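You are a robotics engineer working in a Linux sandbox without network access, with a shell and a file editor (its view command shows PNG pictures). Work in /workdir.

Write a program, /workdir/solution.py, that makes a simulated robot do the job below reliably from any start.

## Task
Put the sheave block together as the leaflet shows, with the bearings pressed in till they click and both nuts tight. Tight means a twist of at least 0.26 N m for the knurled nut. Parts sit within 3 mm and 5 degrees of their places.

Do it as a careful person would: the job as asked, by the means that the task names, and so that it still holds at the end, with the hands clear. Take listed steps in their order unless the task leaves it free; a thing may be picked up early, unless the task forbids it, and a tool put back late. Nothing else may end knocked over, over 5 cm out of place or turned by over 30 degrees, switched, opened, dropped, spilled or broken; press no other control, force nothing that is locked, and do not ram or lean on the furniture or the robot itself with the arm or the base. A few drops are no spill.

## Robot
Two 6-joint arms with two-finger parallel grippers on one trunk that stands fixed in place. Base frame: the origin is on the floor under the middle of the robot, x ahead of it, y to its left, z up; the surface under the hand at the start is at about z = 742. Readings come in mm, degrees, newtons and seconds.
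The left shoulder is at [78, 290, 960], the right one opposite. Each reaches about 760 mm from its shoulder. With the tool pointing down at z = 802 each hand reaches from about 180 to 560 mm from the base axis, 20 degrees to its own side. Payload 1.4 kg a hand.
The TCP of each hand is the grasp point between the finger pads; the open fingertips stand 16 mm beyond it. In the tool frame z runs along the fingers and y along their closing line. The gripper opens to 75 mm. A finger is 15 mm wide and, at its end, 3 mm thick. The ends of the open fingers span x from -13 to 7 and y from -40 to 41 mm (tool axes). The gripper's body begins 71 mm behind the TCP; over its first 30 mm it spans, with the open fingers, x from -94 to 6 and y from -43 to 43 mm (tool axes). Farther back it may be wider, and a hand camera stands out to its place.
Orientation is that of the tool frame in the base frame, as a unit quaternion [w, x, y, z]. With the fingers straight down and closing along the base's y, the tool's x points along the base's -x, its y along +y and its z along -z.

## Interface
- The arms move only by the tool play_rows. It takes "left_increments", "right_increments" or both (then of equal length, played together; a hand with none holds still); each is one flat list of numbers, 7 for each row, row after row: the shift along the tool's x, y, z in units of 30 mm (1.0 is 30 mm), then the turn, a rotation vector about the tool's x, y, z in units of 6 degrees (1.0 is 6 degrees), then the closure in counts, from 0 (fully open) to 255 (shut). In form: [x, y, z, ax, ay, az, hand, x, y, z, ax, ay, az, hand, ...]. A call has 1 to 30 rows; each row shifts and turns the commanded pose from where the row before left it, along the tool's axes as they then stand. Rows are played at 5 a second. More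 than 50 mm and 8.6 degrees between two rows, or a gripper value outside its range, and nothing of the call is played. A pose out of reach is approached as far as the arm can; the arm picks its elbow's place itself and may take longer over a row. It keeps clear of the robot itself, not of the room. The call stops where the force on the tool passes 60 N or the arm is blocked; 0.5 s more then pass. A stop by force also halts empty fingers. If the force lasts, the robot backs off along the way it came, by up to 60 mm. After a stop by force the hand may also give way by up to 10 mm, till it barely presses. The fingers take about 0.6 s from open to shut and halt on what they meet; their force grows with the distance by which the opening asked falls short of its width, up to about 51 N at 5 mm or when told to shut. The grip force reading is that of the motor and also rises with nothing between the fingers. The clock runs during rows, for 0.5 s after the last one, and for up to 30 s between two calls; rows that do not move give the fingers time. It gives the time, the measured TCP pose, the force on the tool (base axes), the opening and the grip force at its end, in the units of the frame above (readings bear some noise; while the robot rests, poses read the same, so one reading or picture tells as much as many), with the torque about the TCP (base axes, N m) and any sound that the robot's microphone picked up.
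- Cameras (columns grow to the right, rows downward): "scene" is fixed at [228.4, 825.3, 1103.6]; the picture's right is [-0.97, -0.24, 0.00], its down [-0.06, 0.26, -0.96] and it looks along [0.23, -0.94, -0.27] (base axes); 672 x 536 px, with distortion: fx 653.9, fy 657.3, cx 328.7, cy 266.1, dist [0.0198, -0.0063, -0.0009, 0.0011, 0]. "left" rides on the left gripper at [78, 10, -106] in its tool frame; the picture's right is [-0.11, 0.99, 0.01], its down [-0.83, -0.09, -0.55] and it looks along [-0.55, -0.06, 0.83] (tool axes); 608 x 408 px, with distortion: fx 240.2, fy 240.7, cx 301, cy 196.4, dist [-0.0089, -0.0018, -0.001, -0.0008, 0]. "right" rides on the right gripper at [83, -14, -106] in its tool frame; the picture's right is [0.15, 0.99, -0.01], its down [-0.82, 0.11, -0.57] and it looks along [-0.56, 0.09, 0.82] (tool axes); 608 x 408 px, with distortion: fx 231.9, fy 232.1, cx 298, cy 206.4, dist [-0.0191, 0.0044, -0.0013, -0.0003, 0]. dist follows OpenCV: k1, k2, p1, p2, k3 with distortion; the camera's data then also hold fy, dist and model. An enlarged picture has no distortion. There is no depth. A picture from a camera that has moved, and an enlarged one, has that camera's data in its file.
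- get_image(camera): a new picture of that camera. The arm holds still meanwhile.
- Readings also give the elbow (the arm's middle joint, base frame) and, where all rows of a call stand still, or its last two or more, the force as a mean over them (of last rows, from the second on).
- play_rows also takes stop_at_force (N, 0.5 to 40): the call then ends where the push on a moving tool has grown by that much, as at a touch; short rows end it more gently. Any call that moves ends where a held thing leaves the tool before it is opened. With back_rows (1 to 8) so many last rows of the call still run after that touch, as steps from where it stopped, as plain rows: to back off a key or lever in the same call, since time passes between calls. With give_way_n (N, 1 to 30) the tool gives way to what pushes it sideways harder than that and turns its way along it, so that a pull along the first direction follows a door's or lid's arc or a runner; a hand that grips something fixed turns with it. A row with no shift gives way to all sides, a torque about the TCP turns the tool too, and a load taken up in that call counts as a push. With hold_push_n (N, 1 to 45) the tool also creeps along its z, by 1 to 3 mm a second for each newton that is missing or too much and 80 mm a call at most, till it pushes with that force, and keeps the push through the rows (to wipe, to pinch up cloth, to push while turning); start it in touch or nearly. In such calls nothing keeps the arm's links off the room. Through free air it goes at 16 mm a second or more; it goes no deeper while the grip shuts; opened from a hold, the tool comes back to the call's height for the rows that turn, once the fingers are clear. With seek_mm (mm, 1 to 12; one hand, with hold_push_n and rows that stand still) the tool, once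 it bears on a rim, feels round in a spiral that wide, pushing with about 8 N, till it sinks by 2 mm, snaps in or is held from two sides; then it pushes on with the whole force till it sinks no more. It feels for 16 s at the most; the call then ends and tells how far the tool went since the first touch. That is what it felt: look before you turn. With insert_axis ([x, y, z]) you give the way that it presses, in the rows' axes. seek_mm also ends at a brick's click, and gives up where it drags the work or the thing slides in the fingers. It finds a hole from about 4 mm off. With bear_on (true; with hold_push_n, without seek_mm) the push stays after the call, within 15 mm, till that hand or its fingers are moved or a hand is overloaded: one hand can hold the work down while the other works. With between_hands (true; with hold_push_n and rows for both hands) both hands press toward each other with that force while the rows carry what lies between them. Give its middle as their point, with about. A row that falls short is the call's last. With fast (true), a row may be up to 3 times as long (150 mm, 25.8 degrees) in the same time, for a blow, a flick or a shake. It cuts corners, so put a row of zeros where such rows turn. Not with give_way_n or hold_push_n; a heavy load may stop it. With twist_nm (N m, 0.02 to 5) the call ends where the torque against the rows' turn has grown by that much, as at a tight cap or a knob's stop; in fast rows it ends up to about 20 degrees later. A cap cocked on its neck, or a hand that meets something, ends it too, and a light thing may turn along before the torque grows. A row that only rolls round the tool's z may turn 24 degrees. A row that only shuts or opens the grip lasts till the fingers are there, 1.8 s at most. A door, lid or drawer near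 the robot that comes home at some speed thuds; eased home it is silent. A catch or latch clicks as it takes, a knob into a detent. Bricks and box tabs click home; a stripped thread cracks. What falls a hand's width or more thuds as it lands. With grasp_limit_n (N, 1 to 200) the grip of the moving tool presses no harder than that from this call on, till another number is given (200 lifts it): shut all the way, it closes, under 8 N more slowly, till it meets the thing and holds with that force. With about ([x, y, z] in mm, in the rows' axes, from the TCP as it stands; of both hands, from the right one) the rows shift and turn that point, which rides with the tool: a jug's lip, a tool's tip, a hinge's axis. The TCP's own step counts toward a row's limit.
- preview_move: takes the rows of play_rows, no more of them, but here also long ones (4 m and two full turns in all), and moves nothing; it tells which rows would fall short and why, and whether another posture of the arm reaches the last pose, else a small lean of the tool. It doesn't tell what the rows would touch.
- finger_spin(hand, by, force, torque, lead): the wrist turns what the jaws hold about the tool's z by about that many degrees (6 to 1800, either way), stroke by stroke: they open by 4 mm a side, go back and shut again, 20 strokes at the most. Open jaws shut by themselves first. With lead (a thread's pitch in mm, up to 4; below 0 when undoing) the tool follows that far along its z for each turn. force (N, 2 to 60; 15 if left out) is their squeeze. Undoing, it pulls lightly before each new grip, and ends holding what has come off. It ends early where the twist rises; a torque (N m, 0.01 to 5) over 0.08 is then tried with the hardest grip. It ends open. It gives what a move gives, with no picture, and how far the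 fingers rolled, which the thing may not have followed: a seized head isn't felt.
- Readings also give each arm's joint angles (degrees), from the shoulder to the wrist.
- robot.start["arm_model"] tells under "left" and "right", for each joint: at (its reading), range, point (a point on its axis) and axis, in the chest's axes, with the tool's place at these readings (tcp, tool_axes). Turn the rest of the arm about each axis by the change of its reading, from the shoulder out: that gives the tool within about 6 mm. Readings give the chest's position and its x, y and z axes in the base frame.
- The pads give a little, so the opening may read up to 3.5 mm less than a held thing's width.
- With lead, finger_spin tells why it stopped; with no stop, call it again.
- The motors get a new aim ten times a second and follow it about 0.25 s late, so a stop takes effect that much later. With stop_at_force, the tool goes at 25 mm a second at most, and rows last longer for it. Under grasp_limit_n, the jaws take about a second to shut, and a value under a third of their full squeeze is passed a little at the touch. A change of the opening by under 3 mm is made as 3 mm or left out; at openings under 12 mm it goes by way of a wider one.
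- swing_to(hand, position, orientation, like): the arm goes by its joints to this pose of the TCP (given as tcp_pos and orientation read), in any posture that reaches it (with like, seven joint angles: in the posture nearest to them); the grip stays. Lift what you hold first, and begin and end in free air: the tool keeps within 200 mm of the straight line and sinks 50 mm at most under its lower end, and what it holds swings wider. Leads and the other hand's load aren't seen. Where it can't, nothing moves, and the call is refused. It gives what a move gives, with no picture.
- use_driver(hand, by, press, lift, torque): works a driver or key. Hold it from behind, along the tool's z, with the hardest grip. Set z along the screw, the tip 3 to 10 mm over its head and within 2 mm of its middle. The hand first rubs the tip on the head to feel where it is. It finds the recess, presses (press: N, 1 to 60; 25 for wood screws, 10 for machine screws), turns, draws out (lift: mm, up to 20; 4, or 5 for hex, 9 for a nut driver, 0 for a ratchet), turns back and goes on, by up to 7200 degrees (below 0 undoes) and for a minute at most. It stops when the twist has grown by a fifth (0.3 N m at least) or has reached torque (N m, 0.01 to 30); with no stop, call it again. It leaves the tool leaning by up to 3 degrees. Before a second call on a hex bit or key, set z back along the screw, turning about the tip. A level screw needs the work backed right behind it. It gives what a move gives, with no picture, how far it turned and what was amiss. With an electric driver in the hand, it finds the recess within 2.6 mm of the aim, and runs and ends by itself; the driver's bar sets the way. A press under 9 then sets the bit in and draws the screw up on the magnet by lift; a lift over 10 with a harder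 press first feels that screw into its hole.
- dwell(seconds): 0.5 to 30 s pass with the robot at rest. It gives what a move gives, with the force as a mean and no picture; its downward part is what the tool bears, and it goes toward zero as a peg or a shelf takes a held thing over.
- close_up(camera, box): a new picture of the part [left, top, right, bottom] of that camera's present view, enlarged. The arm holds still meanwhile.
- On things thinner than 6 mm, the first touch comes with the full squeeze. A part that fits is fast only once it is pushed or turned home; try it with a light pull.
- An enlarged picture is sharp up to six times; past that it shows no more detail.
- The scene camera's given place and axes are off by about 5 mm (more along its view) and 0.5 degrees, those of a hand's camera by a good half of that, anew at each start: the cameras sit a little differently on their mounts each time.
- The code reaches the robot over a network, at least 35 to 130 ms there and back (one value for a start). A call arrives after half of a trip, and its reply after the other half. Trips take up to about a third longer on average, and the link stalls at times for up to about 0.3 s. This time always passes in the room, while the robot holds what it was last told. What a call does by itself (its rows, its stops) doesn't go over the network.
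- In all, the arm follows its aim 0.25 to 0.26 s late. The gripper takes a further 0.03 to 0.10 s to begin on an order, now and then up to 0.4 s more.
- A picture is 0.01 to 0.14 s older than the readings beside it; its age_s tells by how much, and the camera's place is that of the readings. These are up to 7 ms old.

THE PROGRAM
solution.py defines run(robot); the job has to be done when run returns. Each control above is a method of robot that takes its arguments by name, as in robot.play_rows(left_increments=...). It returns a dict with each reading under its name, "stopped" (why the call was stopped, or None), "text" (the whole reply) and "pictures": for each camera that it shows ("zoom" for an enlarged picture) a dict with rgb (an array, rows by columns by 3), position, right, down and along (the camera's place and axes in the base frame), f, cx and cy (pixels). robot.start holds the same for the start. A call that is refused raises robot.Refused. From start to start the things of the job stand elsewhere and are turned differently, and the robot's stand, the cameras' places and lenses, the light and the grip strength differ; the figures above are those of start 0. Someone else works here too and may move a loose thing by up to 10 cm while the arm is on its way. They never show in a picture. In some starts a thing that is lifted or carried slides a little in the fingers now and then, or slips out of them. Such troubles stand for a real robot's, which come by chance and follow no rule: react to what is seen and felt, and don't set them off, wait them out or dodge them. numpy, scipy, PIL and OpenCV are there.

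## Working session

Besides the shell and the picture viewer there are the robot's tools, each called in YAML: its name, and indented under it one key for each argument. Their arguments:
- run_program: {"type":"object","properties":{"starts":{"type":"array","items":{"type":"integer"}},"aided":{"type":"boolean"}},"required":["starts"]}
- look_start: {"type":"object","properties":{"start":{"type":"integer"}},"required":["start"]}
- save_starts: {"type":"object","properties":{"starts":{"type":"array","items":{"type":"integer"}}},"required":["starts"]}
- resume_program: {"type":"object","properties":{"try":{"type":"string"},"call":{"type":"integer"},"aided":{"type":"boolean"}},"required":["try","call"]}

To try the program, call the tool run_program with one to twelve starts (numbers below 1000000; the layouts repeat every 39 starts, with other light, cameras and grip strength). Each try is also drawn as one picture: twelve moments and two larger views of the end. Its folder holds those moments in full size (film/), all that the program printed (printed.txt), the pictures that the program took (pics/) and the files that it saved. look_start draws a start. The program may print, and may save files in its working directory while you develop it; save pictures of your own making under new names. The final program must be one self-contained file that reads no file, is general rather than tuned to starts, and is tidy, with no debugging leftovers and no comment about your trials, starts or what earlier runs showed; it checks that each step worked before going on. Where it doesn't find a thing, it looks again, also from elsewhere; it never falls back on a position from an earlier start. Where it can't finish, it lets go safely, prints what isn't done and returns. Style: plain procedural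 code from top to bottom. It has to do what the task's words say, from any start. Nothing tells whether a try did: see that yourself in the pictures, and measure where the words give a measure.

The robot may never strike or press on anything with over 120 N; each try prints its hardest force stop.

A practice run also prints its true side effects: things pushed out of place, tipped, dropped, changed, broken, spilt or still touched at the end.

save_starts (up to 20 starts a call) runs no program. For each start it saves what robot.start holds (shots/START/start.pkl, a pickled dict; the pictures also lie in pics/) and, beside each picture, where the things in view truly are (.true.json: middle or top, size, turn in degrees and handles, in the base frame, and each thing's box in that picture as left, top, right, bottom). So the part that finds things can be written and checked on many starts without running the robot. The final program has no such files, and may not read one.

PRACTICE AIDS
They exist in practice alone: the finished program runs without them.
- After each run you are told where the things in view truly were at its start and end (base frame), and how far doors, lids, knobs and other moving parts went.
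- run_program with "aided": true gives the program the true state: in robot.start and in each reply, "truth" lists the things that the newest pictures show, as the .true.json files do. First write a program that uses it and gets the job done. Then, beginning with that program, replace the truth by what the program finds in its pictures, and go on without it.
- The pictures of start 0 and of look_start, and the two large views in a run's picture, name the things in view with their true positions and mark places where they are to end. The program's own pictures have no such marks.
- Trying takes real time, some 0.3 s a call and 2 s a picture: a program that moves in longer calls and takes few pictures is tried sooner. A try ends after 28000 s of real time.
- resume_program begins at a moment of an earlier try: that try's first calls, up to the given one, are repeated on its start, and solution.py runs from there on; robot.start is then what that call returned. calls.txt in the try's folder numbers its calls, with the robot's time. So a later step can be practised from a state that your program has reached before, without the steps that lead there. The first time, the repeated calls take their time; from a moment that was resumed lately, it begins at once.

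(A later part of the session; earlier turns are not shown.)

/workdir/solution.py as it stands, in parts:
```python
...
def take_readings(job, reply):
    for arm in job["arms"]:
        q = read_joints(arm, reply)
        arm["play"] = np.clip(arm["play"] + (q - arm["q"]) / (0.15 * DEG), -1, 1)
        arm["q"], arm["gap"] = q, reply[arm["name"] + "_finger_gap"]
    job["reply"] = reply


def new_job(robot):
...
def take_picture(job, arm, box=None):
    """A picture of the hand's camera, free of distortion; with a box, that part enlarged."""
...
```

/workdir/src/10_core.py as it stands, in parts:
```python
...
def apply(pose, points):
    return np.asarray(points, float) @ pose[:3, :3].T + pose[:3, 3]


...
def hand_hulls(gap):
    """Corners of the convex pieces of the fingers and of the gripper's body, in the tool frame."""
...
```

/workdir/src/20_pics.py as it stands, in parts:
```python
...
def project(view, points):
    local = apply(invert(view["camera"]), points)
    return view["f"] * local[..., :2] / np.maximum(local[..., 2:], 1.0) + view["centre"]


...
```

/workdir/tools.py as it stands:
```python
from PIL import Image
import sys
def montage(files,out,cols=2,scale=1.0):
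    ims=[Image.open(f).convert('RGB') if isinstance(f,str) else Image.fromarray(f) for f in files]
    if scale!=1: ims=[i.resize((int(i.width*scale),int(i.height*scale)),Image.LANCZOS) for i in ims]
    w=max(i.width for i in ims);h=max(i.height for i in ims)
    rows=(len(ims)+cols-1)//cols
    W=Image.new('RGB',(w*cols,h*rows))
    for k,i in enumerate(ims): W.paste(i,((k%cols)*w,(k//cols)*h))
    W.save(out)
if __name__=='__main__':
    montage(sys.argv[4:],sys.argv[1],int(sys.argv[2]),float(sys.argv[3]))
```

```bash
cd /workdir && cat src/10_core.py src/20_pics.py dev/tail_log.py dev/tail_survey.py
```

```text
"""Puts the sheave block together with two soft arms and their hand cameras.

Lengths are in mm and angles in radians, unless a name or a comment says otherwise.
A pose is a 4 x 4 matrix in the base frame. All that is known about the robot and
the work is kept in one dict, `job`, which every step reads and updates.
"""
import cv2
import numpy as np
from scipy.optimize import least_squares
from scipy.spatial.transform import Rotation

DEG = np.pi / 180
UP = np.array([0.0, 0.0, 1.0])

# ---------------------------------------------------------------- the robot
SHOULDER = np.array([60.0, 300.0, 960.0])   # on the first axis of the left arm
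SHOULDER_OUT, UPPER_ARM, FOREARM, ELBOW_STEP, WRIST = 20.0, 264.0, 245.0, 60.0, 74.0
WRIST_TO_TCP = np.array([44.0, 0.0, 166.0])
JOINT_LOW = np.array([-100, -60, 30, -80, -70, -113]) * DEG    # ranges less a margin
JOINT_HIGH = np.array([100, 112, 168, 83, 70, 113]) * DEG
JOINT_LAG = np.array([0.3, 0.8, 0.6, 0.55, 0.5, 0.5]) * DEG    # first guess of the friction
JOINT_STIFFNESS = np.array([80, 80, 80, 10, 10, 10]) * 1000.0  # N mm per radian
FULL_GAP = 75.0
PINCH = np.array([1.0, 0.0, 11.0])          # the point of the pads that holds a part
FINGER = [(16, -6, 3), (-9, -28, 8), (-44, -70, 22), (-50, -96, 24), (-65, -96, 24)]
FINGER_FRONT = 6.5                          # FINGER: z, x of the back edge, thickness
TABLE_GUESS = 742.0

# Errors of an arm: joint zeros, camera shift and turn, sag (shoulder, elbow, wrist), play.
ERROR_MEAN = np.r_[np.zeros(12), np.array([0.045, 0.045, 0.5, 0.14]) * DEG]
ERROR_SPREAD = np.r_[np.array([1, 1, 1, 3, 3, 3]) * DEG, 3, 3, 3,
                     np.array([0.4, 0.4, 0.4, 0.03, 0.03, 0.3, 0.07]) * DEG]


class Trouble(Exception):
    """A step did not work; its text says what was seen or felt."""


# ---------------------------------------------------------------- geometry
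def turn(axis, angle):
    c, s = np.cos(angle), np.sin(angle)
    if axis == "x":
        return np.array([[1, 0, 0], [0, c, -s], [0, s, c]])
    if axis == "y":
        return np.array([[c, 0, s], [0, 1, 0], [-s, 0, c]])
    return np.array([[c, -s, 0], [s, c, 0], [0, 0, 1]])


def make_pose(position, rotation=None):
    pose = np.eye(4)
    pose[:3, 3] = position
    if rotation is not None:
        pose[:3, :3] = rotation
    return pose


def small_pose(six):
    return make_pose(six[:3], cv2.Rodrigues(np.array(six[3:6], float))[0])


def apply(pose, points):
    return np.asarray(points, float) @ pose[:3, :3].T + pose[:3, 3]


def invert(pose):
    return make_pose(-pose[:3, :3].T @ pose[:3, 3], pose[:3, :3].T)


def shifted(pose, shift):
    return make_pose(pose[:3, 3] + shift, pose[:3, :3])


def unit(vectors):
    return vectors / (np.linalg.norm(vectors, axis=-1, keepdims=True) + 1e-12)


def wrap(angle, period=2 * np.pi):
    return (angle + period / 2) % period - period / 2


def yaw_of(pose):
    return np.arctan2(pose[1, 0], pose[0, 0])


def hand_pose(point, heading, tilt):
    """The tool with its pinch at `point`, its pads upright, leaning by `tilt` toward `heading`."""
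    rotation = turn("z", heading) @ turn("y", np.pi - tilt)
    return make_pose(point - rotation @ PINCH, rotation)


def hand_angles(pose):
    heading = np.arctan2(-pose[0, 1], pose[1, 1])
    along = turn("z", -heading) @ pose[:3, 2]
    return heading, np.arctan2(along[0], -along[2])


def hand_hulls(gap):
    """Corners of the convex pieces of the fingers and of the gripper's body, in the tool frame."""
    hulls = [[(x, y, z) for x in (-94, 7) for y in (-44, 44) for z in (-101, -60)]]
    for side in (-1, 1):
        for piece in zip(FINGER, FINGER[1:]):
            hulls.append([(x, side * (gap / 2 + y), z) for z, back, thick in piece
                          for x in (back, FINGER_FRONT) for y in (0, thick)])
    return np.array(hulls, float)


# ---------------------------------------------------------------- kinematics
def chain(arm, q):
    """The tool's pose, a point on each joint's axis, and the axes."""
    r0 = turn("z", q[0])
    r1, r2, r3 = (r0 @ turn("y", pitch) for pitch in np.cumsum(q[1:4]))
    r5 = r3 @ turn("x", -q[4]) @ turn("z", -q[5])
    p1 = arm["base"] + SHOULDER_OUT * r0[:, 0]
    p2 = p1 + UPPER_ARM * r1[:, 2]
    p3 = p2 + FOREARM * r2[:, 2] - ELBOW_STEP * r2[:, 0]
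    p4 = p3 + WRIST * r3[:, 2]
    return (make_pose(p4 + r5 @ WRIST_TO_TCP, r5), np.array([arm["base"], p1, p2, p3, p4, p4]),
            np.array([UP, r0[:, 1], r0[:, 1], r0[:, 1], -r3[:, 0], -r5[:, 2]]))


def jacobian(arm, q, point):
    _, points, axes = chain(arm, q)
    return np.vstack([np.cross(axes, point - points).T, axes.T])


def solve_joints(arm, pose):
    """The joints of a faultless arm at this pose; out of reach, the elbow is straight."""
    wrist = pose[:3, 3] - pose[:3, :3] @ WRIST_TO_TCP - arm["base"]
    swivel = np.arctan2(wrist[1], wrist[0])
    rest = turn("z", -swivel) @ pose[:3, :3]
    pitch = np.arctan2(rest[0, 2], rest[2, 2]) % (2 * np.pi)
    sway = np.arcsin(np.clip(rest[1, 2], -1, 1))
    rest = (turn("y", pitch) @ turn("x", -sway)).T @ rest
    out = np.hypot(wrist[0], wrist[1]) - SHOULDER_OUT - WRIST * np.sin(pitch)
    up = wrist[2] - WRIST * np.cos(pitch)
    fore = np.hypot(FOREARM, ELBOW_STEP)
    cosine = np.clip((out**2 + up**2 - UPPER_ARM**2 - fore**2) / (2 * UPPER_ARM * fore), -1, 1)
    bend = np.arccos(cosine)
    shoulder = np.arctan2(out, up) - np.arctan2(fore * np.sin(bend), UPPER_ARM + fore * cosine)
    elbow = bend + np.arctan2(ELBOW_STEP, FOREARM)
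    return np.array([swivel, shoulder, elbow, pitch - shoulder - elbow, sway, -yaw_of(rest)])


def joint_errors(arm, q, play, errors):
    """How far the links stand from what the motors read."""
    tool, points, axes = chain(arm, q)
    masses = np.array([0, 1.2, 1.0, 0.45, 0.4, 0.7])
    centres = np.vstack([(points[:5] + points[1:]) / 2, apply(tool, [-34, 0, -86])])
    carried = np.cumsum(masses[::-1])[::-1, None]
    lever = np.cumsum((masses[:, None] * centres)[::-1], axis=0)[::-1] - carried * points
    load = 0.00981 * (lever[:, 0] * axes[:, 1] - lever[:, 1] * axes[:, 0])
    slack = errors[15] * np.array([1, 0, 0, 0.2, 0.35, 0.3])
    return errors[:6] + errors[[12, 12, 13, 14, 14, 14]] * load - slack * play


def true_pose(arm, q, play, errors):
    return chain(arm, q + joint_errors(arm, q, play, errors))[0]


def tool_pose(arm):
    return true_pose(arm, arm["q"], arm["play"], arm["errors"])


def camera_mount(arm):
    return arm["mount"] @ small_pose(arm["errors"][6:12])


def joints_for(arm, pose, play=0.0):
    """The motor angles at which the tool truly has this pose."""
    q = solve_joints(arm, pose)
    return q - joint_errors(arm, q - arm["errors"][:6], play, arm["errors"])


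def joint_room(arm, pose):
    """The least angle that any joint has left at this pose; below zero it is out of reach."""
    q = solve_joints(arm, pose) - arm["errors"][:6]
    return min(np.min(q - JOINT_LOW), np.min(JOINT_HIGH - q))


def bearing_from(arm, point):
    return np.arctan2(point[1] - arm["base"][1], point[0] - arm["base"][0])


# ---------------------------------------------------------------- readings
def read_pose(reply, name):
    w, x, y, z = reply[name + "_orientation"]
    return make_pose(reply[name + "_tcp_pos"], Rotation.from_quat([x, y, z, w]).as_matrix())


def read_camera(picture):
    axes = np.array([picture["right"], picture["down"], picture["along"]]).T
    return make_pose(picture["position"], Rotation.from_matrix(axes).as_matrix())


def read_joints(arm, reply):
    """The joint angles, sharpened by the tool's pose, which is given more finely."""
    a, side = reply[arm["name"] + "_joint angles"], arm["side"]
    q = np.array([-side * a[0], a[1], a[3], a[4], side * (a[5] - 90), side * a[6]]) * DEG
    tool, read = chain(arm, q)[0], read_pose(reply, arm["name"])
    miss = np.r_[read[:3, 3] - tool[:3, 3],
                 Rotation.from_matrix(read[:3, :3] @ tool[:3, :3].T).as_rotvec()]
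    weight = np.array([0.01] * 3 + [1.0] * 3)
    rows = np.vstack([jacobian(arm, q, tool[:3, 3]) * weight[:, None], np.eye(6)])
    return q + np.linalg.lstsq(rows, np.r_[miss * weight, np.zeros(6)], rcond=None)[0]


def take_readings(job, reply):
    for arm in job["arms"]:
        q = read_joints(arm, reply)
        arm["play"] = np.clip(arm["play"] + (q - arm["q"]) / (0.15 * DEG), -1, 1)
        arm["q"], arm["gap"] = q, reply[arm["name"] + "_finger_gap"]
    job["reply"] = reply


def new_job(robot):
    job = {"robot": robot, "arms": [], "table": TABLE_GUESS, "things": []}
    for name, side in (("left", 1), ("right", -1)):
        arm = {"name": name, "side": side, "base": SHOULDER * [1, side, 1],
               "errors": ERROR_MEAN.copy(), "play": np.zeros(6), "lag": JOINT_LAG.copy(),
               "droop": np.zeros(6), "grip": FULL_GAP, "held": None}
        arm["q"] = arm["aim"] = read_joints(arm, robot.start)
        arm["mount"] = invert(chain(arm, arm["q"])[0]) @ read_camera(robot.start["pictures"][name])
        job["arms"].append(arm)
    take_readings(job, robot.start)
    return job


# ---------------------------------------------------------------- moving
def swing(job, arm, q):
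    """Goes by the joints; afterward the commanded pose is known exactly."""
    pose = chain(arm, q)[0]
    x, y, z, w = Rotation.from_matrix(pose[:3, :3]).as_quat().tolist()
    take_readings(job, job["robot"].swing_to(hand=arm["name"], position=pose[:3, 3].tolist(),
                                             orientation=[w, x, y, z]))
    arm["aim"] = q


def play(job, arm, aims, grips=None):
    """Commands these motor angles and openings, one row for each, or more for a long step."""
    rows, pose = [], chain(arm, arm["aim"])[0]
    for aim, grip in zip(aims, grips or [arm["grip"]] * len(aims)):
        step = invert(pose) @ chain(arm, aim)[0]
        angle = Rotation.from_matrix(step[:3, :3]).magnitude()
        count = 1 + int(max(np.linalg.norm(step[:3, 3]) / 45, angle / (8.2 * DEG)))
        for q in np.linspace(arm["aim"], aim, count + 1)[1:]:
            step = invert(pose) @ chain(arm, q)[0]
            pose = pose @ step
            rows.append(np.r_[step[:3, 3] / 30,
                              Rotation.from_matrix(step[:3, :3]).as_rotvec() / (6 * DEG),
                              round(255 * (1 - min(grip, FULL_GAP) / FULL_GAP))])
        arm["aim"], arm["grip"] = aim, grip
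    for first in range(0, len(rows), 30):
        numbers = np.ravel(rows[first:first + 30]).tolist()
        reply = job["robot"].play_rows(**{arm["name"] + "_increments": numbers})
        take_readings(job, reply)
        if reply["stopped"]:
            swing(job, arm, arm["q"])
            raise Trouble(f"the {arm['name']} arm stopped: {reply['stopped']}")


def set_grip(job, arm, gap):
    play(job, arm, [arm["aim"]] * 2, [gap] * 2)


def lead(arm, poses):
    """Motor aims that take the tool through these poses, ahead of it by the joints' friction."""
    aims, last = [], arm["q"] - joints_for(arm, tool_pose(arm), arm["play"])
    last = last + joints_for(arm, tool_pose(arm))
    way = np.clip((arm["aim"] + arm["droop"] - arm["q"]) / arm["lag"], -1, 1)
    for pose in poses:
        q = joints_for(arm, pose)
        way = np.clip(way + (q - last) / (0.12 * DEG), -1, 1)
        aims.append(joints_for(arm, pose, way) + way * arm["lag"] - arm["droop"])
        last = q
    return aims, way


def line(start, end, step):
    """Poses along a straight line, at most `step` apart, which slow down toward the end."""
    first, last = (np.r_[apply(pose, PINCH), hand_angles(pose)] for pose in (start, end))
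    change = last - first
    count = max(np.linalg.norm(change[:3]) / step, np.linalg.norm(change[3:]) / (7 * DEG))
    shares = np.linspace(0, 1, int(count) + 2)[1:]
    if count > 2:
        shares = np.r_[shares[:-1], 1 - 0.3 * shares[0], 1]
    sways = [Rotation.from_matrix(hand_pose(0, *v[3:])[:3, :3].T @ pose[:3, :3]).as_rotvec()
             for v, pose in ((first, start), (last, end))]
    poses = []
    for share in shares:
        v = first + share * change
        sway = small_pose(np.r_[0, 0, 0, sways[0] + share * (sways[1] - sways[0])])
        poses.append(hand_pose(v[:3], v[3], v[4]) @ make_pose(PINCH) @ sway @ make_pose(-PINCH))
    return poses


def move(job, arm, *corners, step=30.0):
    """Moves through free air along straight lines, and learns the friction from the miss."""
    poses, before = [tool_pose(arm)], arm["q"]
    for corner in corners:
        poses += line(poses[-1], corner, step)
    aims, way = lead(arm, poses[1:])
    play(job, arm, [np.clip(aim, JOINT_LOW - 4 * DEG, JOINT_HIGH + 4 * DEG) for aim in aims])
    miss = np.clip(arm["q"] - joints_for(arm, poses[-1], way), -DEG, DEG)
    miss *= (np.abs(arm["q"] - before) > 2 * DEG) & (np.abs(way) == 1)
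    arm["lag"] = np.clip(arm["lag"] - 0.1 * miss * way, 0.4 * JOINT_LAG, 3 * JOINT_LAG)
    arm["droop"] = arm["droop"] + 0.1 * miss


# ---------------------------------------------------------------- pictures
def project(view, points):
    local = apply(invert(view["camera"]), points)
    return view["f"] * local[..., :2] / np.maximum(local[..., 2:], 1.0) + view["centre"]


def take_picture(job, arm, box=None):
    """A picture of the hand's camera, free of distortion; with a box, that part enlarged."""
    if box is None:
        picture = job["robot"].get_image(camera=arm["name"])["pictures"][arm["name"]]
        f, cx, cy = picture["f"], picture["cx"], picture["cy"]
        rgb = cv2.undistort(picture["rgb"], np.array([[f, 0, cx], [0, picture["fy"], cy], [0, 0, 1]]),
                            np.array(picture["dist"], float), None,
                            np.array([[f, 0, cx], [0, f, cy], [0, 0, 1]]))
    else:
        reply = job["robot"].close_up(camera=arm["name"], box=[float(side) for side in box])
        picture = reply["pictures"]["zoom"]
        rgb = picture["rgb"]
    view = {"rgb": rgb, "f": picture["f"], "centre": np.array([picture["cx"], picture["cy"]]),
            "arm": arm, "q": arm["q"], "play": arm["play"], "gap": arm["gap"]}
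    place_view(view)
    return view


def place_view(view):
    """Works out where the camera stood and which pixels the hand leaves free."""
    arm = view["arm"]
    view["tool"] = true_pose(arm, view["q"], view["play"], arm["errors"])
    view["camera"] = view["tool"] @ camera_mount(arm)
    free = np.ones(view["rgb"].shape[:2], np.uint8)
    for corners in hand_hulls(view["gap"]):
        pixels = project(view, apply(view["tool"], corners))
        cv2.fillConvexPoly(free, cv2.convexHull(np.round(pixels).astype(np.int32)), 0)
    margin = 1 + 2 * int(view["f"] * (0.008 if "tips" in arm else 0.04) + 1)
    view["free"] = cv2.erode(free, np.ones((margin, margin), np.uint8))


def wide_view(job, arm, tool):
    """What the hand's camera would take in with the tool at this pose."""
    picture = job["robot"].start["pictures"][arm["name"]]
    return {"camera": tool @ camera_mount(arm), "f": picture["f"],
            "centre": np.array([picture["cx"], picture["cy"]]),
            "size": np.array(picture["rgb"].shape[1::-1])}


def zoom_on(job, arm, points, margin):
    """An enlarged picture that holds these points with a margin (mm) round them."""
    wide = wide_view(job, arm, tool_pose(arm))
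    points = np.atleast_2d(points)
    pixels, size = np.clip(project(wide, points), 0, wide["size"]), wide["size"]
    pad = margin * wide["f"] / np.linalg.norm(points - wide["camera"][:3, 3], axis=1).mean()
    half = size * np.clip(np.max((np.ptp(pixels, axis=0) + 2 * pad) / size), 1 / 6, 0.8) / 2
    middle = np.clip((pixels.min(axis=0) + pixels.max(axis=0)) / 2, half, size - half)
    return take_picture(job, arm, np.r_[middle - half, middle + half])




import pickle, time as _time
class Spy:
    def __init__(s,robot):
        s.r=robot; s.start=robot.start; s.Refused=robot.Refused; s.log=[]; s.n=0
    def __getattr__(s,name):
        def f(**kw):
            t=_time.time(); s.n+=1
            r=getattr(s.r,name)(**kw)
            s.log.append((name,kw,{k:(v if k!='pictures' else {c:{a:b for a,b in p.items() if a!='rgb'} for c,p in v.items()}) for k,v in r.items()},_time.time()-t))
            return r
        return f
    def dump(s):
        st={k:(v if k!='pictures' else {c:{a:b for a,b in p.items() if a!='rgb'} for c,p in v.items()}) for k,v in s.start.items()}
        pickle.dump((st,s.log),open('log.pkl','wb'))
# inward bearing, distance, height, heading, tilt, tiles
LOOKOUTS=[(50,330,1045,-35,18,1),(45,400,1045,20,30,0),(25,250,1040,45,25,0),(15,290,1040,-10,15,1),(0,350,1040,-50,30,0),(-30,310,1040,15,17,1),(-10,230,1050,0,20,0)]
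def lookout(arm,b,r,z,h,t):
    b=-arm['side']*b*DEG
    return hand_pose(np.r_[arm['base'][:2]+r*np.array([np.cos(b),np.sin(b)]),z],b-arm['side']*h*DEG,t*DEG)
def run(robot):
    t0=_time.time()
    robot=Spy(robot); job=new_job(robot); V=[]
    def keep(v,tag): V.append(dict(tag=tag,name=v['arm']['name'],jpg=cv2.imencode('.png',v['rgb'])[1] if 0 else None,n=robot.n,**{k:v[k] for k in ['f','centre','q','play','gap']}))
    wall=[t for t in robot.start['truth'] if 'wall' in t['name']][0]
    for arm in job['arms']: swing(job,arm,joints_for(arm,lookout(arm,*LOOKOUTS[-1][:5])))
    for arm in job['arms']:
        for L in LOOKOUTS:
            move(job,arm,lookout(arm,*L[:5]),step=40); keep(take_picture(job,arm),'high')
            if L[5]:
                for x in (0,190,380):
                    for y in (0,110): keep(take_picture(job,arm,[x,y,x+228,y+153]),'tile')
            else: keep(zoom_on(job,arm,apply(tool_pose(arm),[[6,-45,5],[6,45,5]]),8),'tips')
        c=np.array(wall['centre']);d=np.linalg.norm(c[:2]-arm['base'][:2]);b=bearing_from(arm,c)
        if d<680:
            for r,h,t,z in [(min(d-70,500),0,15,870),(min(d-30,490),70,10,870),(min(d-30,490),-70,10,870),(min(d,580),0,32,860),(330,0,15,880)]:
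                move(job,arm,hand_pose(np.r_[arm['base'][:2]+r*np.array([np.cos(b),np.sin(b)]),z],b+h*DEG,t*DEG),step=40); keep(take_picture(job,arm),'low')
                keep(zoom_on(job,arm,[c+[0,110,-30],c-[0,110,30],c+[0,0,35]],20),'plate')
            move(job,arm,lookout(arm,*LOOKOUTS[-1][:5]),step=40)
    pickle.dump(V,open('views.pkl','wb')); robot.dump()
    import os
    print(round(t0)%100000,round(_time.time()-t0),os.cpu_count(),[np.round(a[k]/DEG,2).tolist() for a in job['arms'] for k in ('lag','droop')])
```

View /workdir/runs/008_start4/film.png

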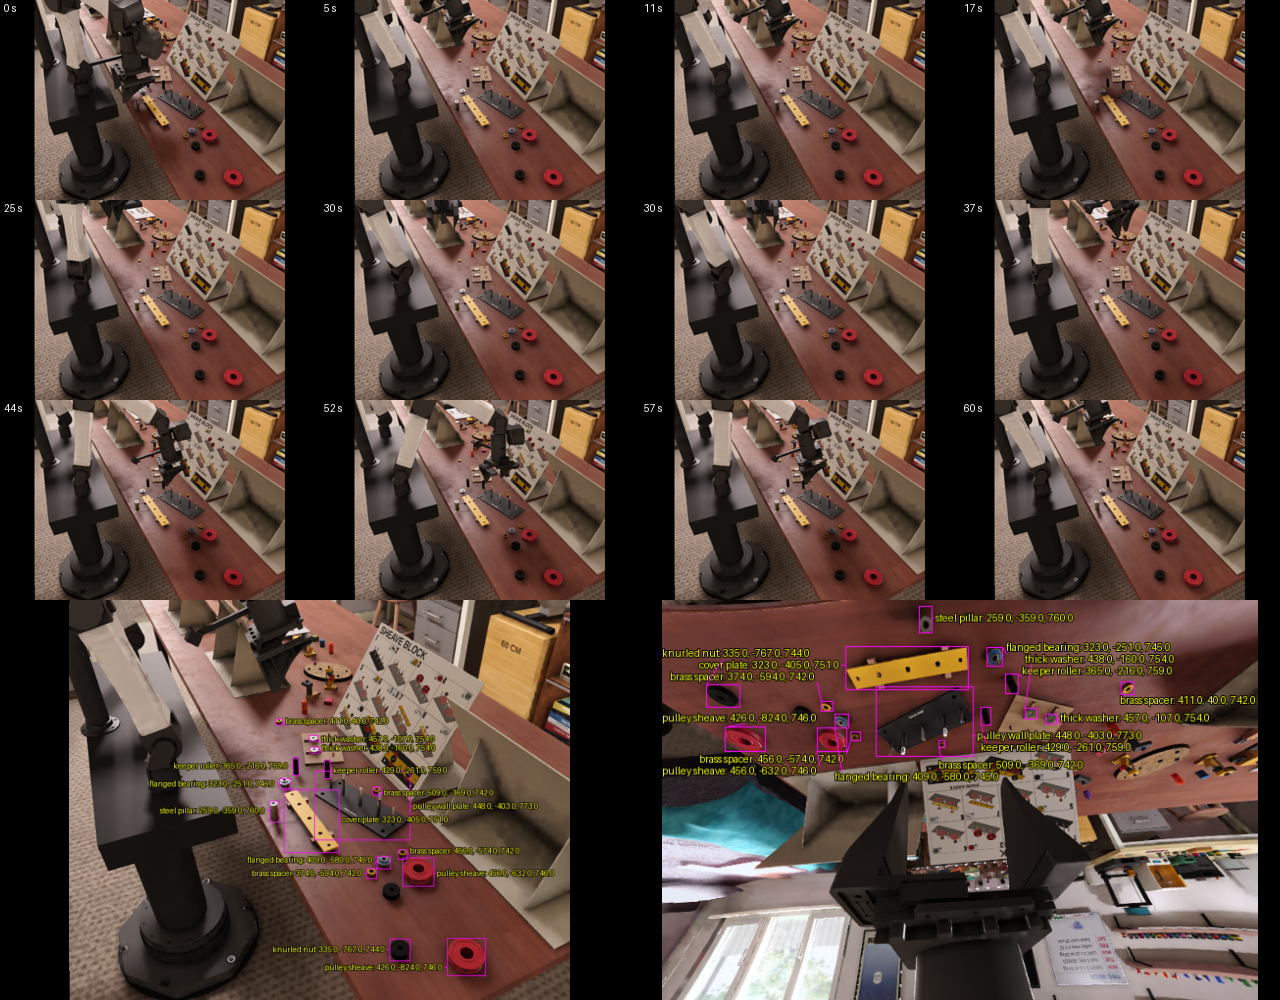

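```bash
cd /workdir && ls runs/008_start4 runs/008_start4/film && ls runs/008_start4/pics | head -80 | tr '\n' ' ' && python3 -c "
import pickle
st,log=pickle.load(open('runs/008_start4/log.pkl','rb'))
print(st.keys())
seen={}
for t in st['truth']: seen[(t['name'],tuple(t['centre']))]=(0,t)
for i,(n,kw,r,dt) in enumerate(log):
    for t in r.get('truth') or []: seen.setdefault((t['name'],tuple(t.get('centre',t.get('top')))),(i+1,t))
for k,(i,t) in seen.items():
    print(i,{a:b for a,b in t.items() if a not in('box','boxes')})
"
```

```text
runs/008_start4:
calls.txt
film
film.png
log.pkl
pics
printed.txt
solution.py
views.pkl

runs/008_start4/film:
00_0s.png
01_5s.png
02_11s.png
03_17s.png
04_25s.png
05_30s.png
06_30s.png
07_37s.png
08_44s.png
09_52s.png
10_57s.png
11_60s.png
000_left.json 000_left.png 000_right.json 000_right.png 000_scene.json 000_scene.png 005_left.json 005_left.png 006_zoom.json 006_zoom.png 007_zoom.json 007_zoom.png 008_zoom.json 008_zoom.png 009_zoom.json 009_zoom.png 010_zoom.json 010_zoom.png 011_zoom.json 011_zoom.png 013_left.json 013_left.png 014_zoom.json 014_zoom.png 017_left.json 017_left.png 018_zoom.json 018_zoom.png 020_left.json 020_left.png 021_zoom.json 021_zoom.png 022_zoom.json 022_zoom.png 023_zoom.json 023_zoom.png 024_zoom.json 024_zoom.png 025_zoom.json 025_zoom.png 026_zoom.json 026_zoom.png 029_left.json 029_left.png 030_zoom.json 030_zoom.png 032_left.json 032_left.png 033_zoom.json 033_zoom.png 034_zoom.json 034_zoom.png 035_zoom.json 035_zoom.png 036_zoom.json 036_zoom.png 037_zoom.json 037_zoom.png 038_zoom.json 038_zoom.png 040_left.json 040_left.png 041_zoom.json 041_zoom.png 044_right.json 044_right.png 045_zoom.json 045_zoom.png 046_zoom.json 046_zoom.png 047_zoom.json 047_zoom.png 048_zoom.json 048_zoom.png 049_zoom.json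 049_zoom.png 050_zoom.json 050_zoom.png 052_right.json 052_right.png dict_keys(['stopped', 'text', 'time', 'left_tcp_pos', 'left_orientation', 'left_ft_force', 'left_moment', 'left_finger_gap', 'left_gripper_force', 'left_joint angles', 'left_elbow', 'right_tcp_pos', 'right_orientation', 'right_ft_force', 'right_moment', 'right_finger_gap', 'right_gripper_force', 'right_joint angles', 'right_elbow', 'chest position', 'chest axes', 'truth', 'pictures', 'arm_model'])
0 {'name': 'pulley wall plate', 'centre': [448.0, -403.0, 773.0], 'size': [216.0, 84.0, 73.0], 'yaw': -70.0, 'tilt': 0, 'foot_top_z': [737.0, 809.0]}
0 {'name': 'cover plate', 'centre': [323.0, -405.0, 751.0], 'size': [212.0, 34.0, 4.0], 'yaw': 93.0, 'tilt': 0, 'foot_top_z': [749.0, 753.0]}
0 {'name': 'steel pillar', 'centre': [259.0, -359.0, 760.0], 'size': [18.0, 18.0, 45.0], 'yaw': -1.0, 'tilt': 0, 'foot_top_z': [737.0, 782.0]}
0 {'name': 'brass spacer', 'centre': [411.0, 40.0, 742.0], 'size': [18.0, 18.0, 10.0], 'yaw': -83.0, 'tilt': 0, 'foot_top_z': [737.0, 747.0]}
0 {'name': 'brass spacer', 'centre': [456.0, -574.0, 742.0], 'size': [18.0, 18.0, 10.0], 'yaw': 108.0, 'tilt': 0, 'foot_top_z': [737.0, 747.0]}
0 {'name': 'pulley sheave', 'centre': [426.0, -824.0, 746.0], 'size': [58.0, 58.0, 18.0], 'yaw': 169.0, 'tilt': 0, 'foot_top_z': [737.0, 755.0]}
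0 {'name': 'keeper roller', 'centre': [365.0, -216.0, 759.0], 'size': [14.0, 14.0, 45.0], 'yaw': -58.0, 'tilt': 0, 'foot_top_z': [737.0, 782.0]}
0 {'name': 'thick washer', 'centre': [457.0, -107.0, 754.0], 'size': [24.0, 24.0, 3.0], 'yaw': -111.0, 'tilt': 0, 'foot_top_z': [753.0, 756.0]}
0 {'name': 'brass spacer', 'centre': [374.0, -594.0, 742.0], 'size': [18.0, 18.0, 10.0], 'yaw': 94.0, 'tilt': 0, 'foot_top_z': [737.0, 747.0]}
0 {'name': 'brass spacer', 'centre': [509.0, -369.0, 742.0], 'size': [18.0, 18.0, 10.0], 'yaw': 149.0, 'tilt': 0, 'foot_top_z': [737.0, 747.0]}
0 {'name': 'pulley sheave', 'centre': [456.0, -632.0, 746.0], 'size': [58.0, 58.0, 18.0], 'yaw': 174.0, 'tilt': 0, 'foot_top_z': [737.0, 755.0]}
0 {'name': 'keeper roller', 'centre': [429.0, -261.0, 759.0], 'size': [14.0, 14.0, 45.0], 'yaw': 165.0, 'tilt': 0, 'foot_top_z': [737.0, 782.0]}
0 {'name': 'thick washer', 'centre': [438.0, -160.0, 754.0], 'size': [24.0, 24.0, 3.0], 'yaw': 84.0, 'tilt': 0, 'foot_top_z': [753.0, 756.0]}
0 {'name': 'flanged bearing', 'centre': [323.0, -251.0, 745.0], 'size': [26.0, 26.0, 16.0], 'yaw': 36.0, 'tilt': 0, 'foot_top_z': [737.0, 753.0]}
0 {'name': 'knurled nut', 'centre': [335.0, -767.0, 744.0], 'size': [32.0, 32.0, 14.0], 'yaw': 114.0, 'tilt': 0, 'foot_top_z': [737.0, 751.0]}
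0 {'name': 'flanged bearing', 'centre': [409.0, -580.0, 745.0], 'size': [26.0, 26.0, 16.0], 'yaw': 75.0, 'tilt': 0, 'foot_top_z': [737.0, 753.0]}
```

```bash
cd /workdir && python3 tools.py v/s4_left.png 3 0.8 runs/008_start4/pics/000_left.png runs/008_start4/pics/005_left.png runs/008_start4/pics/013_left.png runs/008_start4/pics/017_left.png runs/008_start4/pics/020_left.png runs/008_start4/pics/029_left.png runs/008_start4/pics/032_left.png runs/008_start4/pics/040_left.png runs/008_start4/pics/000_scene.png && head -50 runs/008_start4/calls.txt | cut -c1-100 | grep -v close_up
```

```text
1 1.5 s swing_to
2 2.9 s swing_to
3 5.3 s play_rows
4 5.5 s get_image
11 8.6 s play_rows
12 8.7 s get_image
14 10.9 s play_rows
15 11.0 s get_image
17 13.9 s play_rows
18 14.1 s get_image
25 17.4 s play_rows
26 17.5 s get_image
28 19.7 s play_rows
29 19.8 s get_image
36 22.1 s play_rows
37 22.2 s get_image
39 24.8 s play_rows
40 24.9 s get_image
47 28.1 s play_rows
48 28.2 s get_image
50 30.3 s play_rows
```

View /workdir/v/s4_left.png

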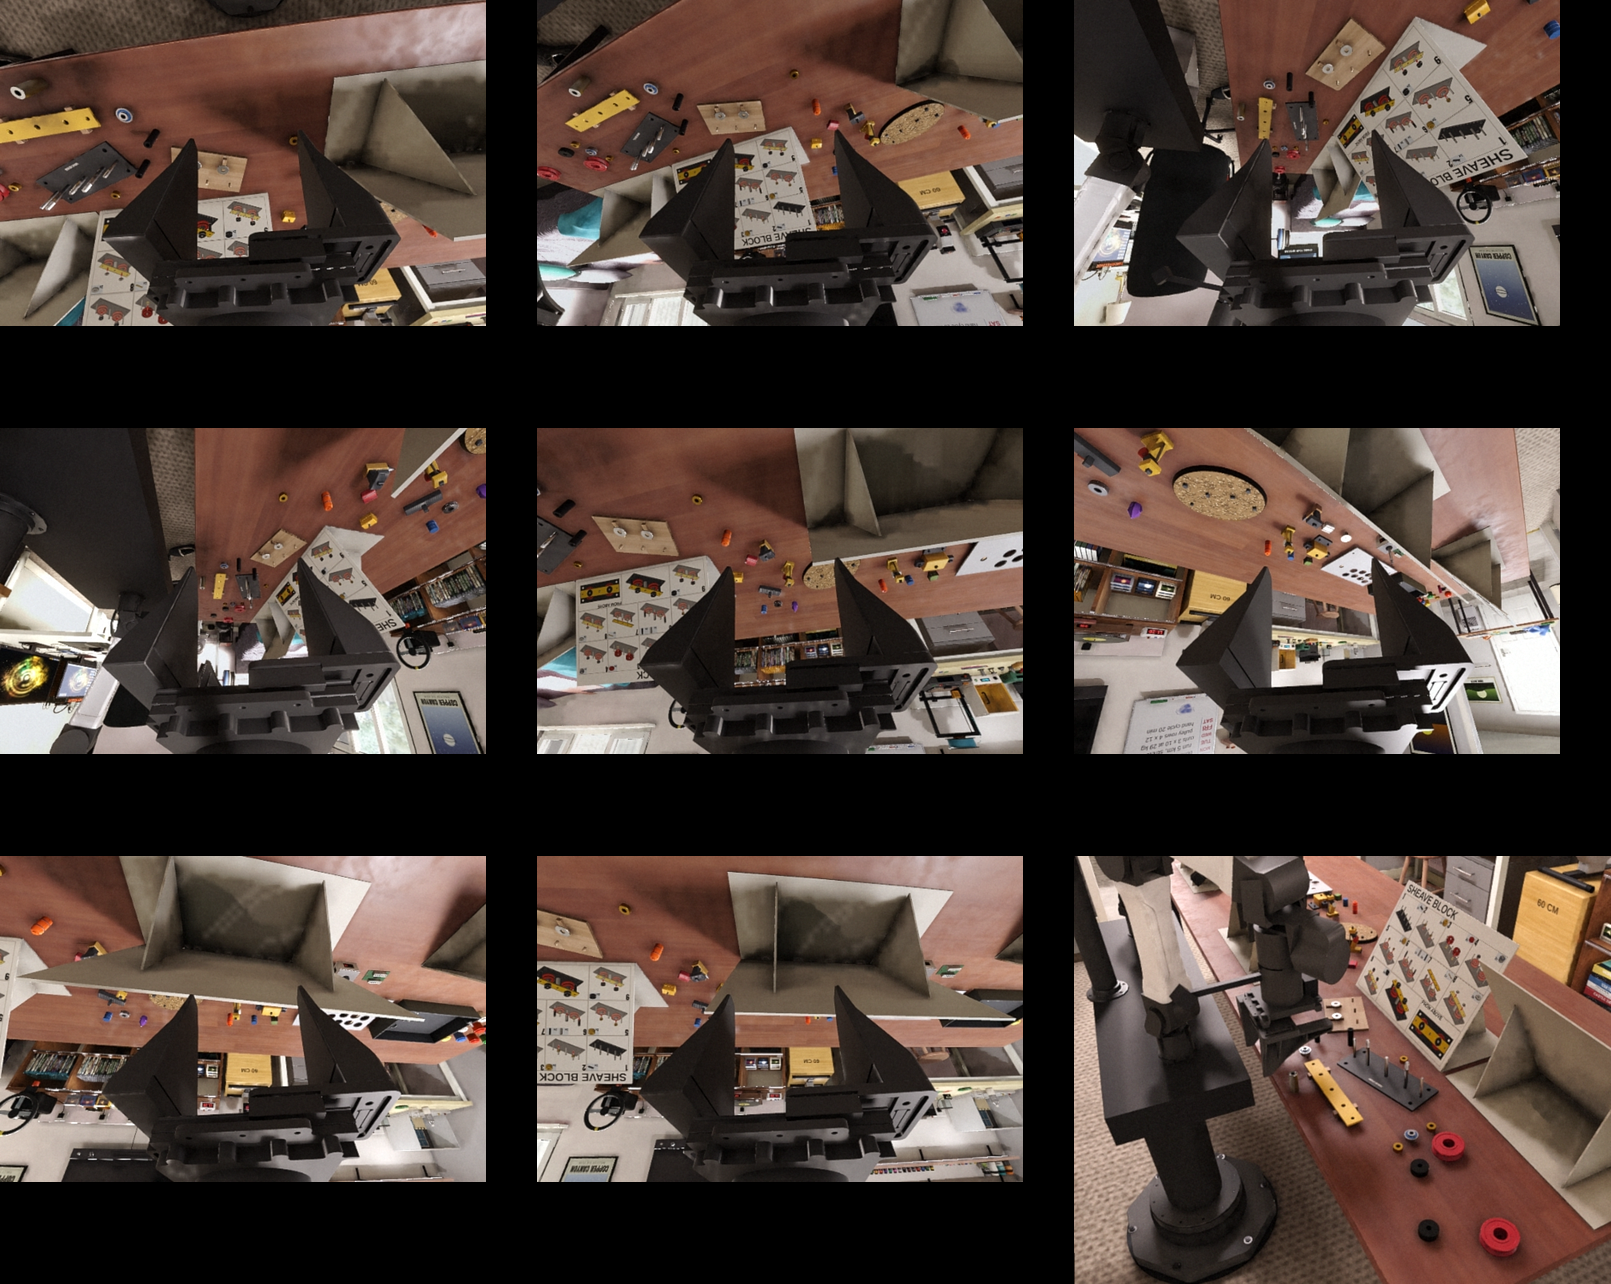

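```bash
cd /workdir && cat > build.sh <<'EOF'
#!/bin/bash
# usage: build.sh [tail files...]   -> solution.py ; always refreshes dev/lib.py
cd /workdir
cat src/*.py > dev/lib.py
cat src/*.py "$@" > solution.py
python3 -m py_compile solution.py
EOF
chmod +x build.sh
cat > dev/load.py <<'EOF'
import pickle,glob,cv2,numpy as np,sys
sys.path.insert(0,'/workdir/dev')
from lib import *
np.set_printoptions(precision=2,suppress=True,linewidth=170)
def rgb(p): return cv2.imread(p)[:,:,::-1].copy()
class Replay:
    """plays back a logged run"""
    def __init__(s,run):
        s.start,s.log=pickle.load(open(run+'/log.pkl','rb')); s.n=0
        files=sorted(glob.glob(run+'/pics/*.png'),key=lambda p:(int(p.split('/')[-1].split('_')[0]),p))
        k=0
        for c in sorted(s.start['pictures']): s.start['pictures'][c]['rgb']=rgb(files[k]); k+=1
        s.files={}
        for i,(n,kw,r,dt) in enumerate(s.log):
            for c in r['pictures']: s.files[i]=files[k]; k+=1
    def get(s,i):
        r=s.log[i][2]
        if i in s.files:
            r=dict(r); r['pictures']={c:dict(p,rgb=rgb(s.files[i])) for c,p in r['pictures'].items()}
        return r
    def __getattr__(s,name):
        def f(**kw):
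            assert s.log[s.n][0]==name,(s.n,name,s.log[s.n][0]); s.n+=1
            return s.get(s.n-1)
        return f
def load_views(run):
    """job and all views of a logged run"""
    R=Replay(run); job=new_job(R); V=[]
    arms={a['name']:a for a in job['arms']}
    while R.n<len(R.log):
        n,kw,r,dt=R.log[R.n]
        if n in('get_image','close_up') and kw['camera'] in arms:
            v=take_picture(job,arms[kw['camera']],kw.get('box')); v['n']=R.n; v['wide']=n=='get_image'; V.append(v)
        else:
            R.n+=1
            if 'left_tcp_pos' in r: take_readings(job,r)
    return job,V
def survey(s):
    job,V=load_views('/workdir/runs/008_start%d'%s)
    for v,t in zip(V,pickle.load(open('/workdir/runs/008_start%d/views.pkl'%s,'rb'))): v['tag']=t['tag']
    return job,V
def save(name,im): cv2.imwrite('/workdir/v/'+name+'.png',np.ascontiguousarray(im[:,:,::-1]) if im.ndim==3 else im)
def montage(name,ims,cols,scale=1):
    h=max(i.shape[0] for i in ims);w=max(i.shape[1] for i in ims)
    M=np.zeros((h*-(-len(ims)//cols),w*cols,3),np.uint8)
    for k,i in enumerate(ims):
        if i.ndim==2: i=np.dstack([i]*3)
        M[k//cols*h:k//cols*h+i.shape[0],k%cols*w:k%cols*w+i.shape[1]]=i
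    save(name,cv2.resize(M,None,fx=scale,fy=scale,interpolation=cv2.INTER_AREA if scale<1 else cv2.INTER_CUBIC))
EOF
./build.sh dev/tail_log.py dev/tail_survey.py
cat > dev/t8.py <<'EOF'
from load import *
# pixel convention: wide vs tiles of the same pose
for s in (0,3,4,10,20,29):
    job,V=survey(s); out=[]
    for v in V:
        if v['wide']: w=v; continue
        if v['tag']!='tile': continue
        k=w['f']/v['f']
        A=np.array([[k,0,w['centre'][0]-k*v['centre'][0]],[0,k,w['centre'][1]-k*v['centre'][1]]])
        a=cv2.warpAffine(cv2.cvtColor(w['rgb'],cv2.COLOR_RGB2GRAY).astype(np.float32),A,v['rgb'].shape[1::-1],flags=cv2.INTER_CUBIC|cv2.WARP_INVERSE_MAP)
        b=cv2.GaussianBlur(cv2.cvtColor(v['rgb'],cv2.COLOR_RGB2GRAY).astype(np.float32),(0,0),1.5)
        try:
            c,W=cv2.findTransformECC(a[20:-20,20:-20],b[20:-20,20:-20],np.eye(2,3,dtype=np.float32),cv2.MOTION_TRANSLATION)
            out.append(np.r_[W[:,2]*k,c])
        except Exception as e: out.append([np.nan]*3)
    out=np.array(out); print(s,[round(x['f']) for x in V if x['wide']][::12],V[0]['rgb'].shape,V[1]['rgb'].shape,np.nanmedian(out[:18],0),np.nanstd(out[:18],0),np.nanmedian(out[18:],0),np.nanstd(out[18:],0))
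EOF
cd dev && python3 t8.py
```

```text
0 [240, 232] (408, 608, 3) (410, 608, 3) [0.22 0.29 0.98] [0.12 0.14 0.01] [0.19 0.28 0.98] [0.08 0.08 0.01]
3 [249, 228] (408, 608, 3) (410, 608, 3) [0.22 0.27 0.88] [0.14 0.11 0.09] [0.2  0.28 0.98] [0.08 0.13 0.01]
4 [252, 195] (408, 608, 3) (410, 608, 3) [0.19 0.32 0.96] [0.18 0.13 0.07] [0.28 0.29 0.98] [0.16 0.15 0.1 ]
10 [182, 225] (408, 608, 3) (410, 608, 3) [0.2  0.3  0.96] [0.27 0.13 0.09] [0.24 0.33 0.97] [0.07 0.05 0.03]
20 [310, 192] (408, 608, 3) (410, 608, 3) [0.45 0.49 0.89] [0.21 0.56 0.13] [0.22 0.27 0.98] [0.08 0.12 0.06]
29 [234, 228] (408, 608, 3) (410, 608, 3) [0.25 0.29 0.81] [0.36 0.36 0.22] [0.26 0.27 0.97] [0.1  0.09 0.04]
```

```bash
cd /workdir && python3 - <<'EOF'
import re
p='src/20_pics.py'; s=open(p).read()
s=s.replace('''f, cx, cy = picture["f"], picture["cx"], picture["cy"]''','''f, cx, cy = picture["f"], picture["cx"] - 0.5, picture["cy"] - 0.5''')
s=s.replace('''view = {"rgb": rgb, "f": picture["f"], "centre": np.array([picture["cx"], picture["cy"]]),
            "arm": arm,''','''view = {"rgb": rgb, "f": picture["f"], "centre": np.array([picture["cx"], picture["cy"]]) - 0.5,
            "arm": arm,''')
open(p,'w').write(s)
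EOF
./build.sh dev/tail_log.py dev/tail_survey.py
cat > dev/t9.py <<'EOF'
from load import *
ims=[]
for s in (0,10,20,29):
    job,V=survey(s)
    T=[v for v in V if v['tag']=='tips' and v['arm']['name']=='left']
    for v in T[:1]+T[-1:]:
        im=v['rgb'].copy()
        for c in hand_hulls(v['gap'])[1:]:
            for p in project(v,apply(v['tool'],c)): cv2.circle(im,tuple(np.int32(p)),2,(0,255,0),-1)
        ims.append(im)
    ims.append(np.uint8(np.mean([v['rgb'] for v in T],0)))
montage('tips',ims,3,0.9)
EOF
cd dev && python3 t9.py
```

```text
(no output)
```

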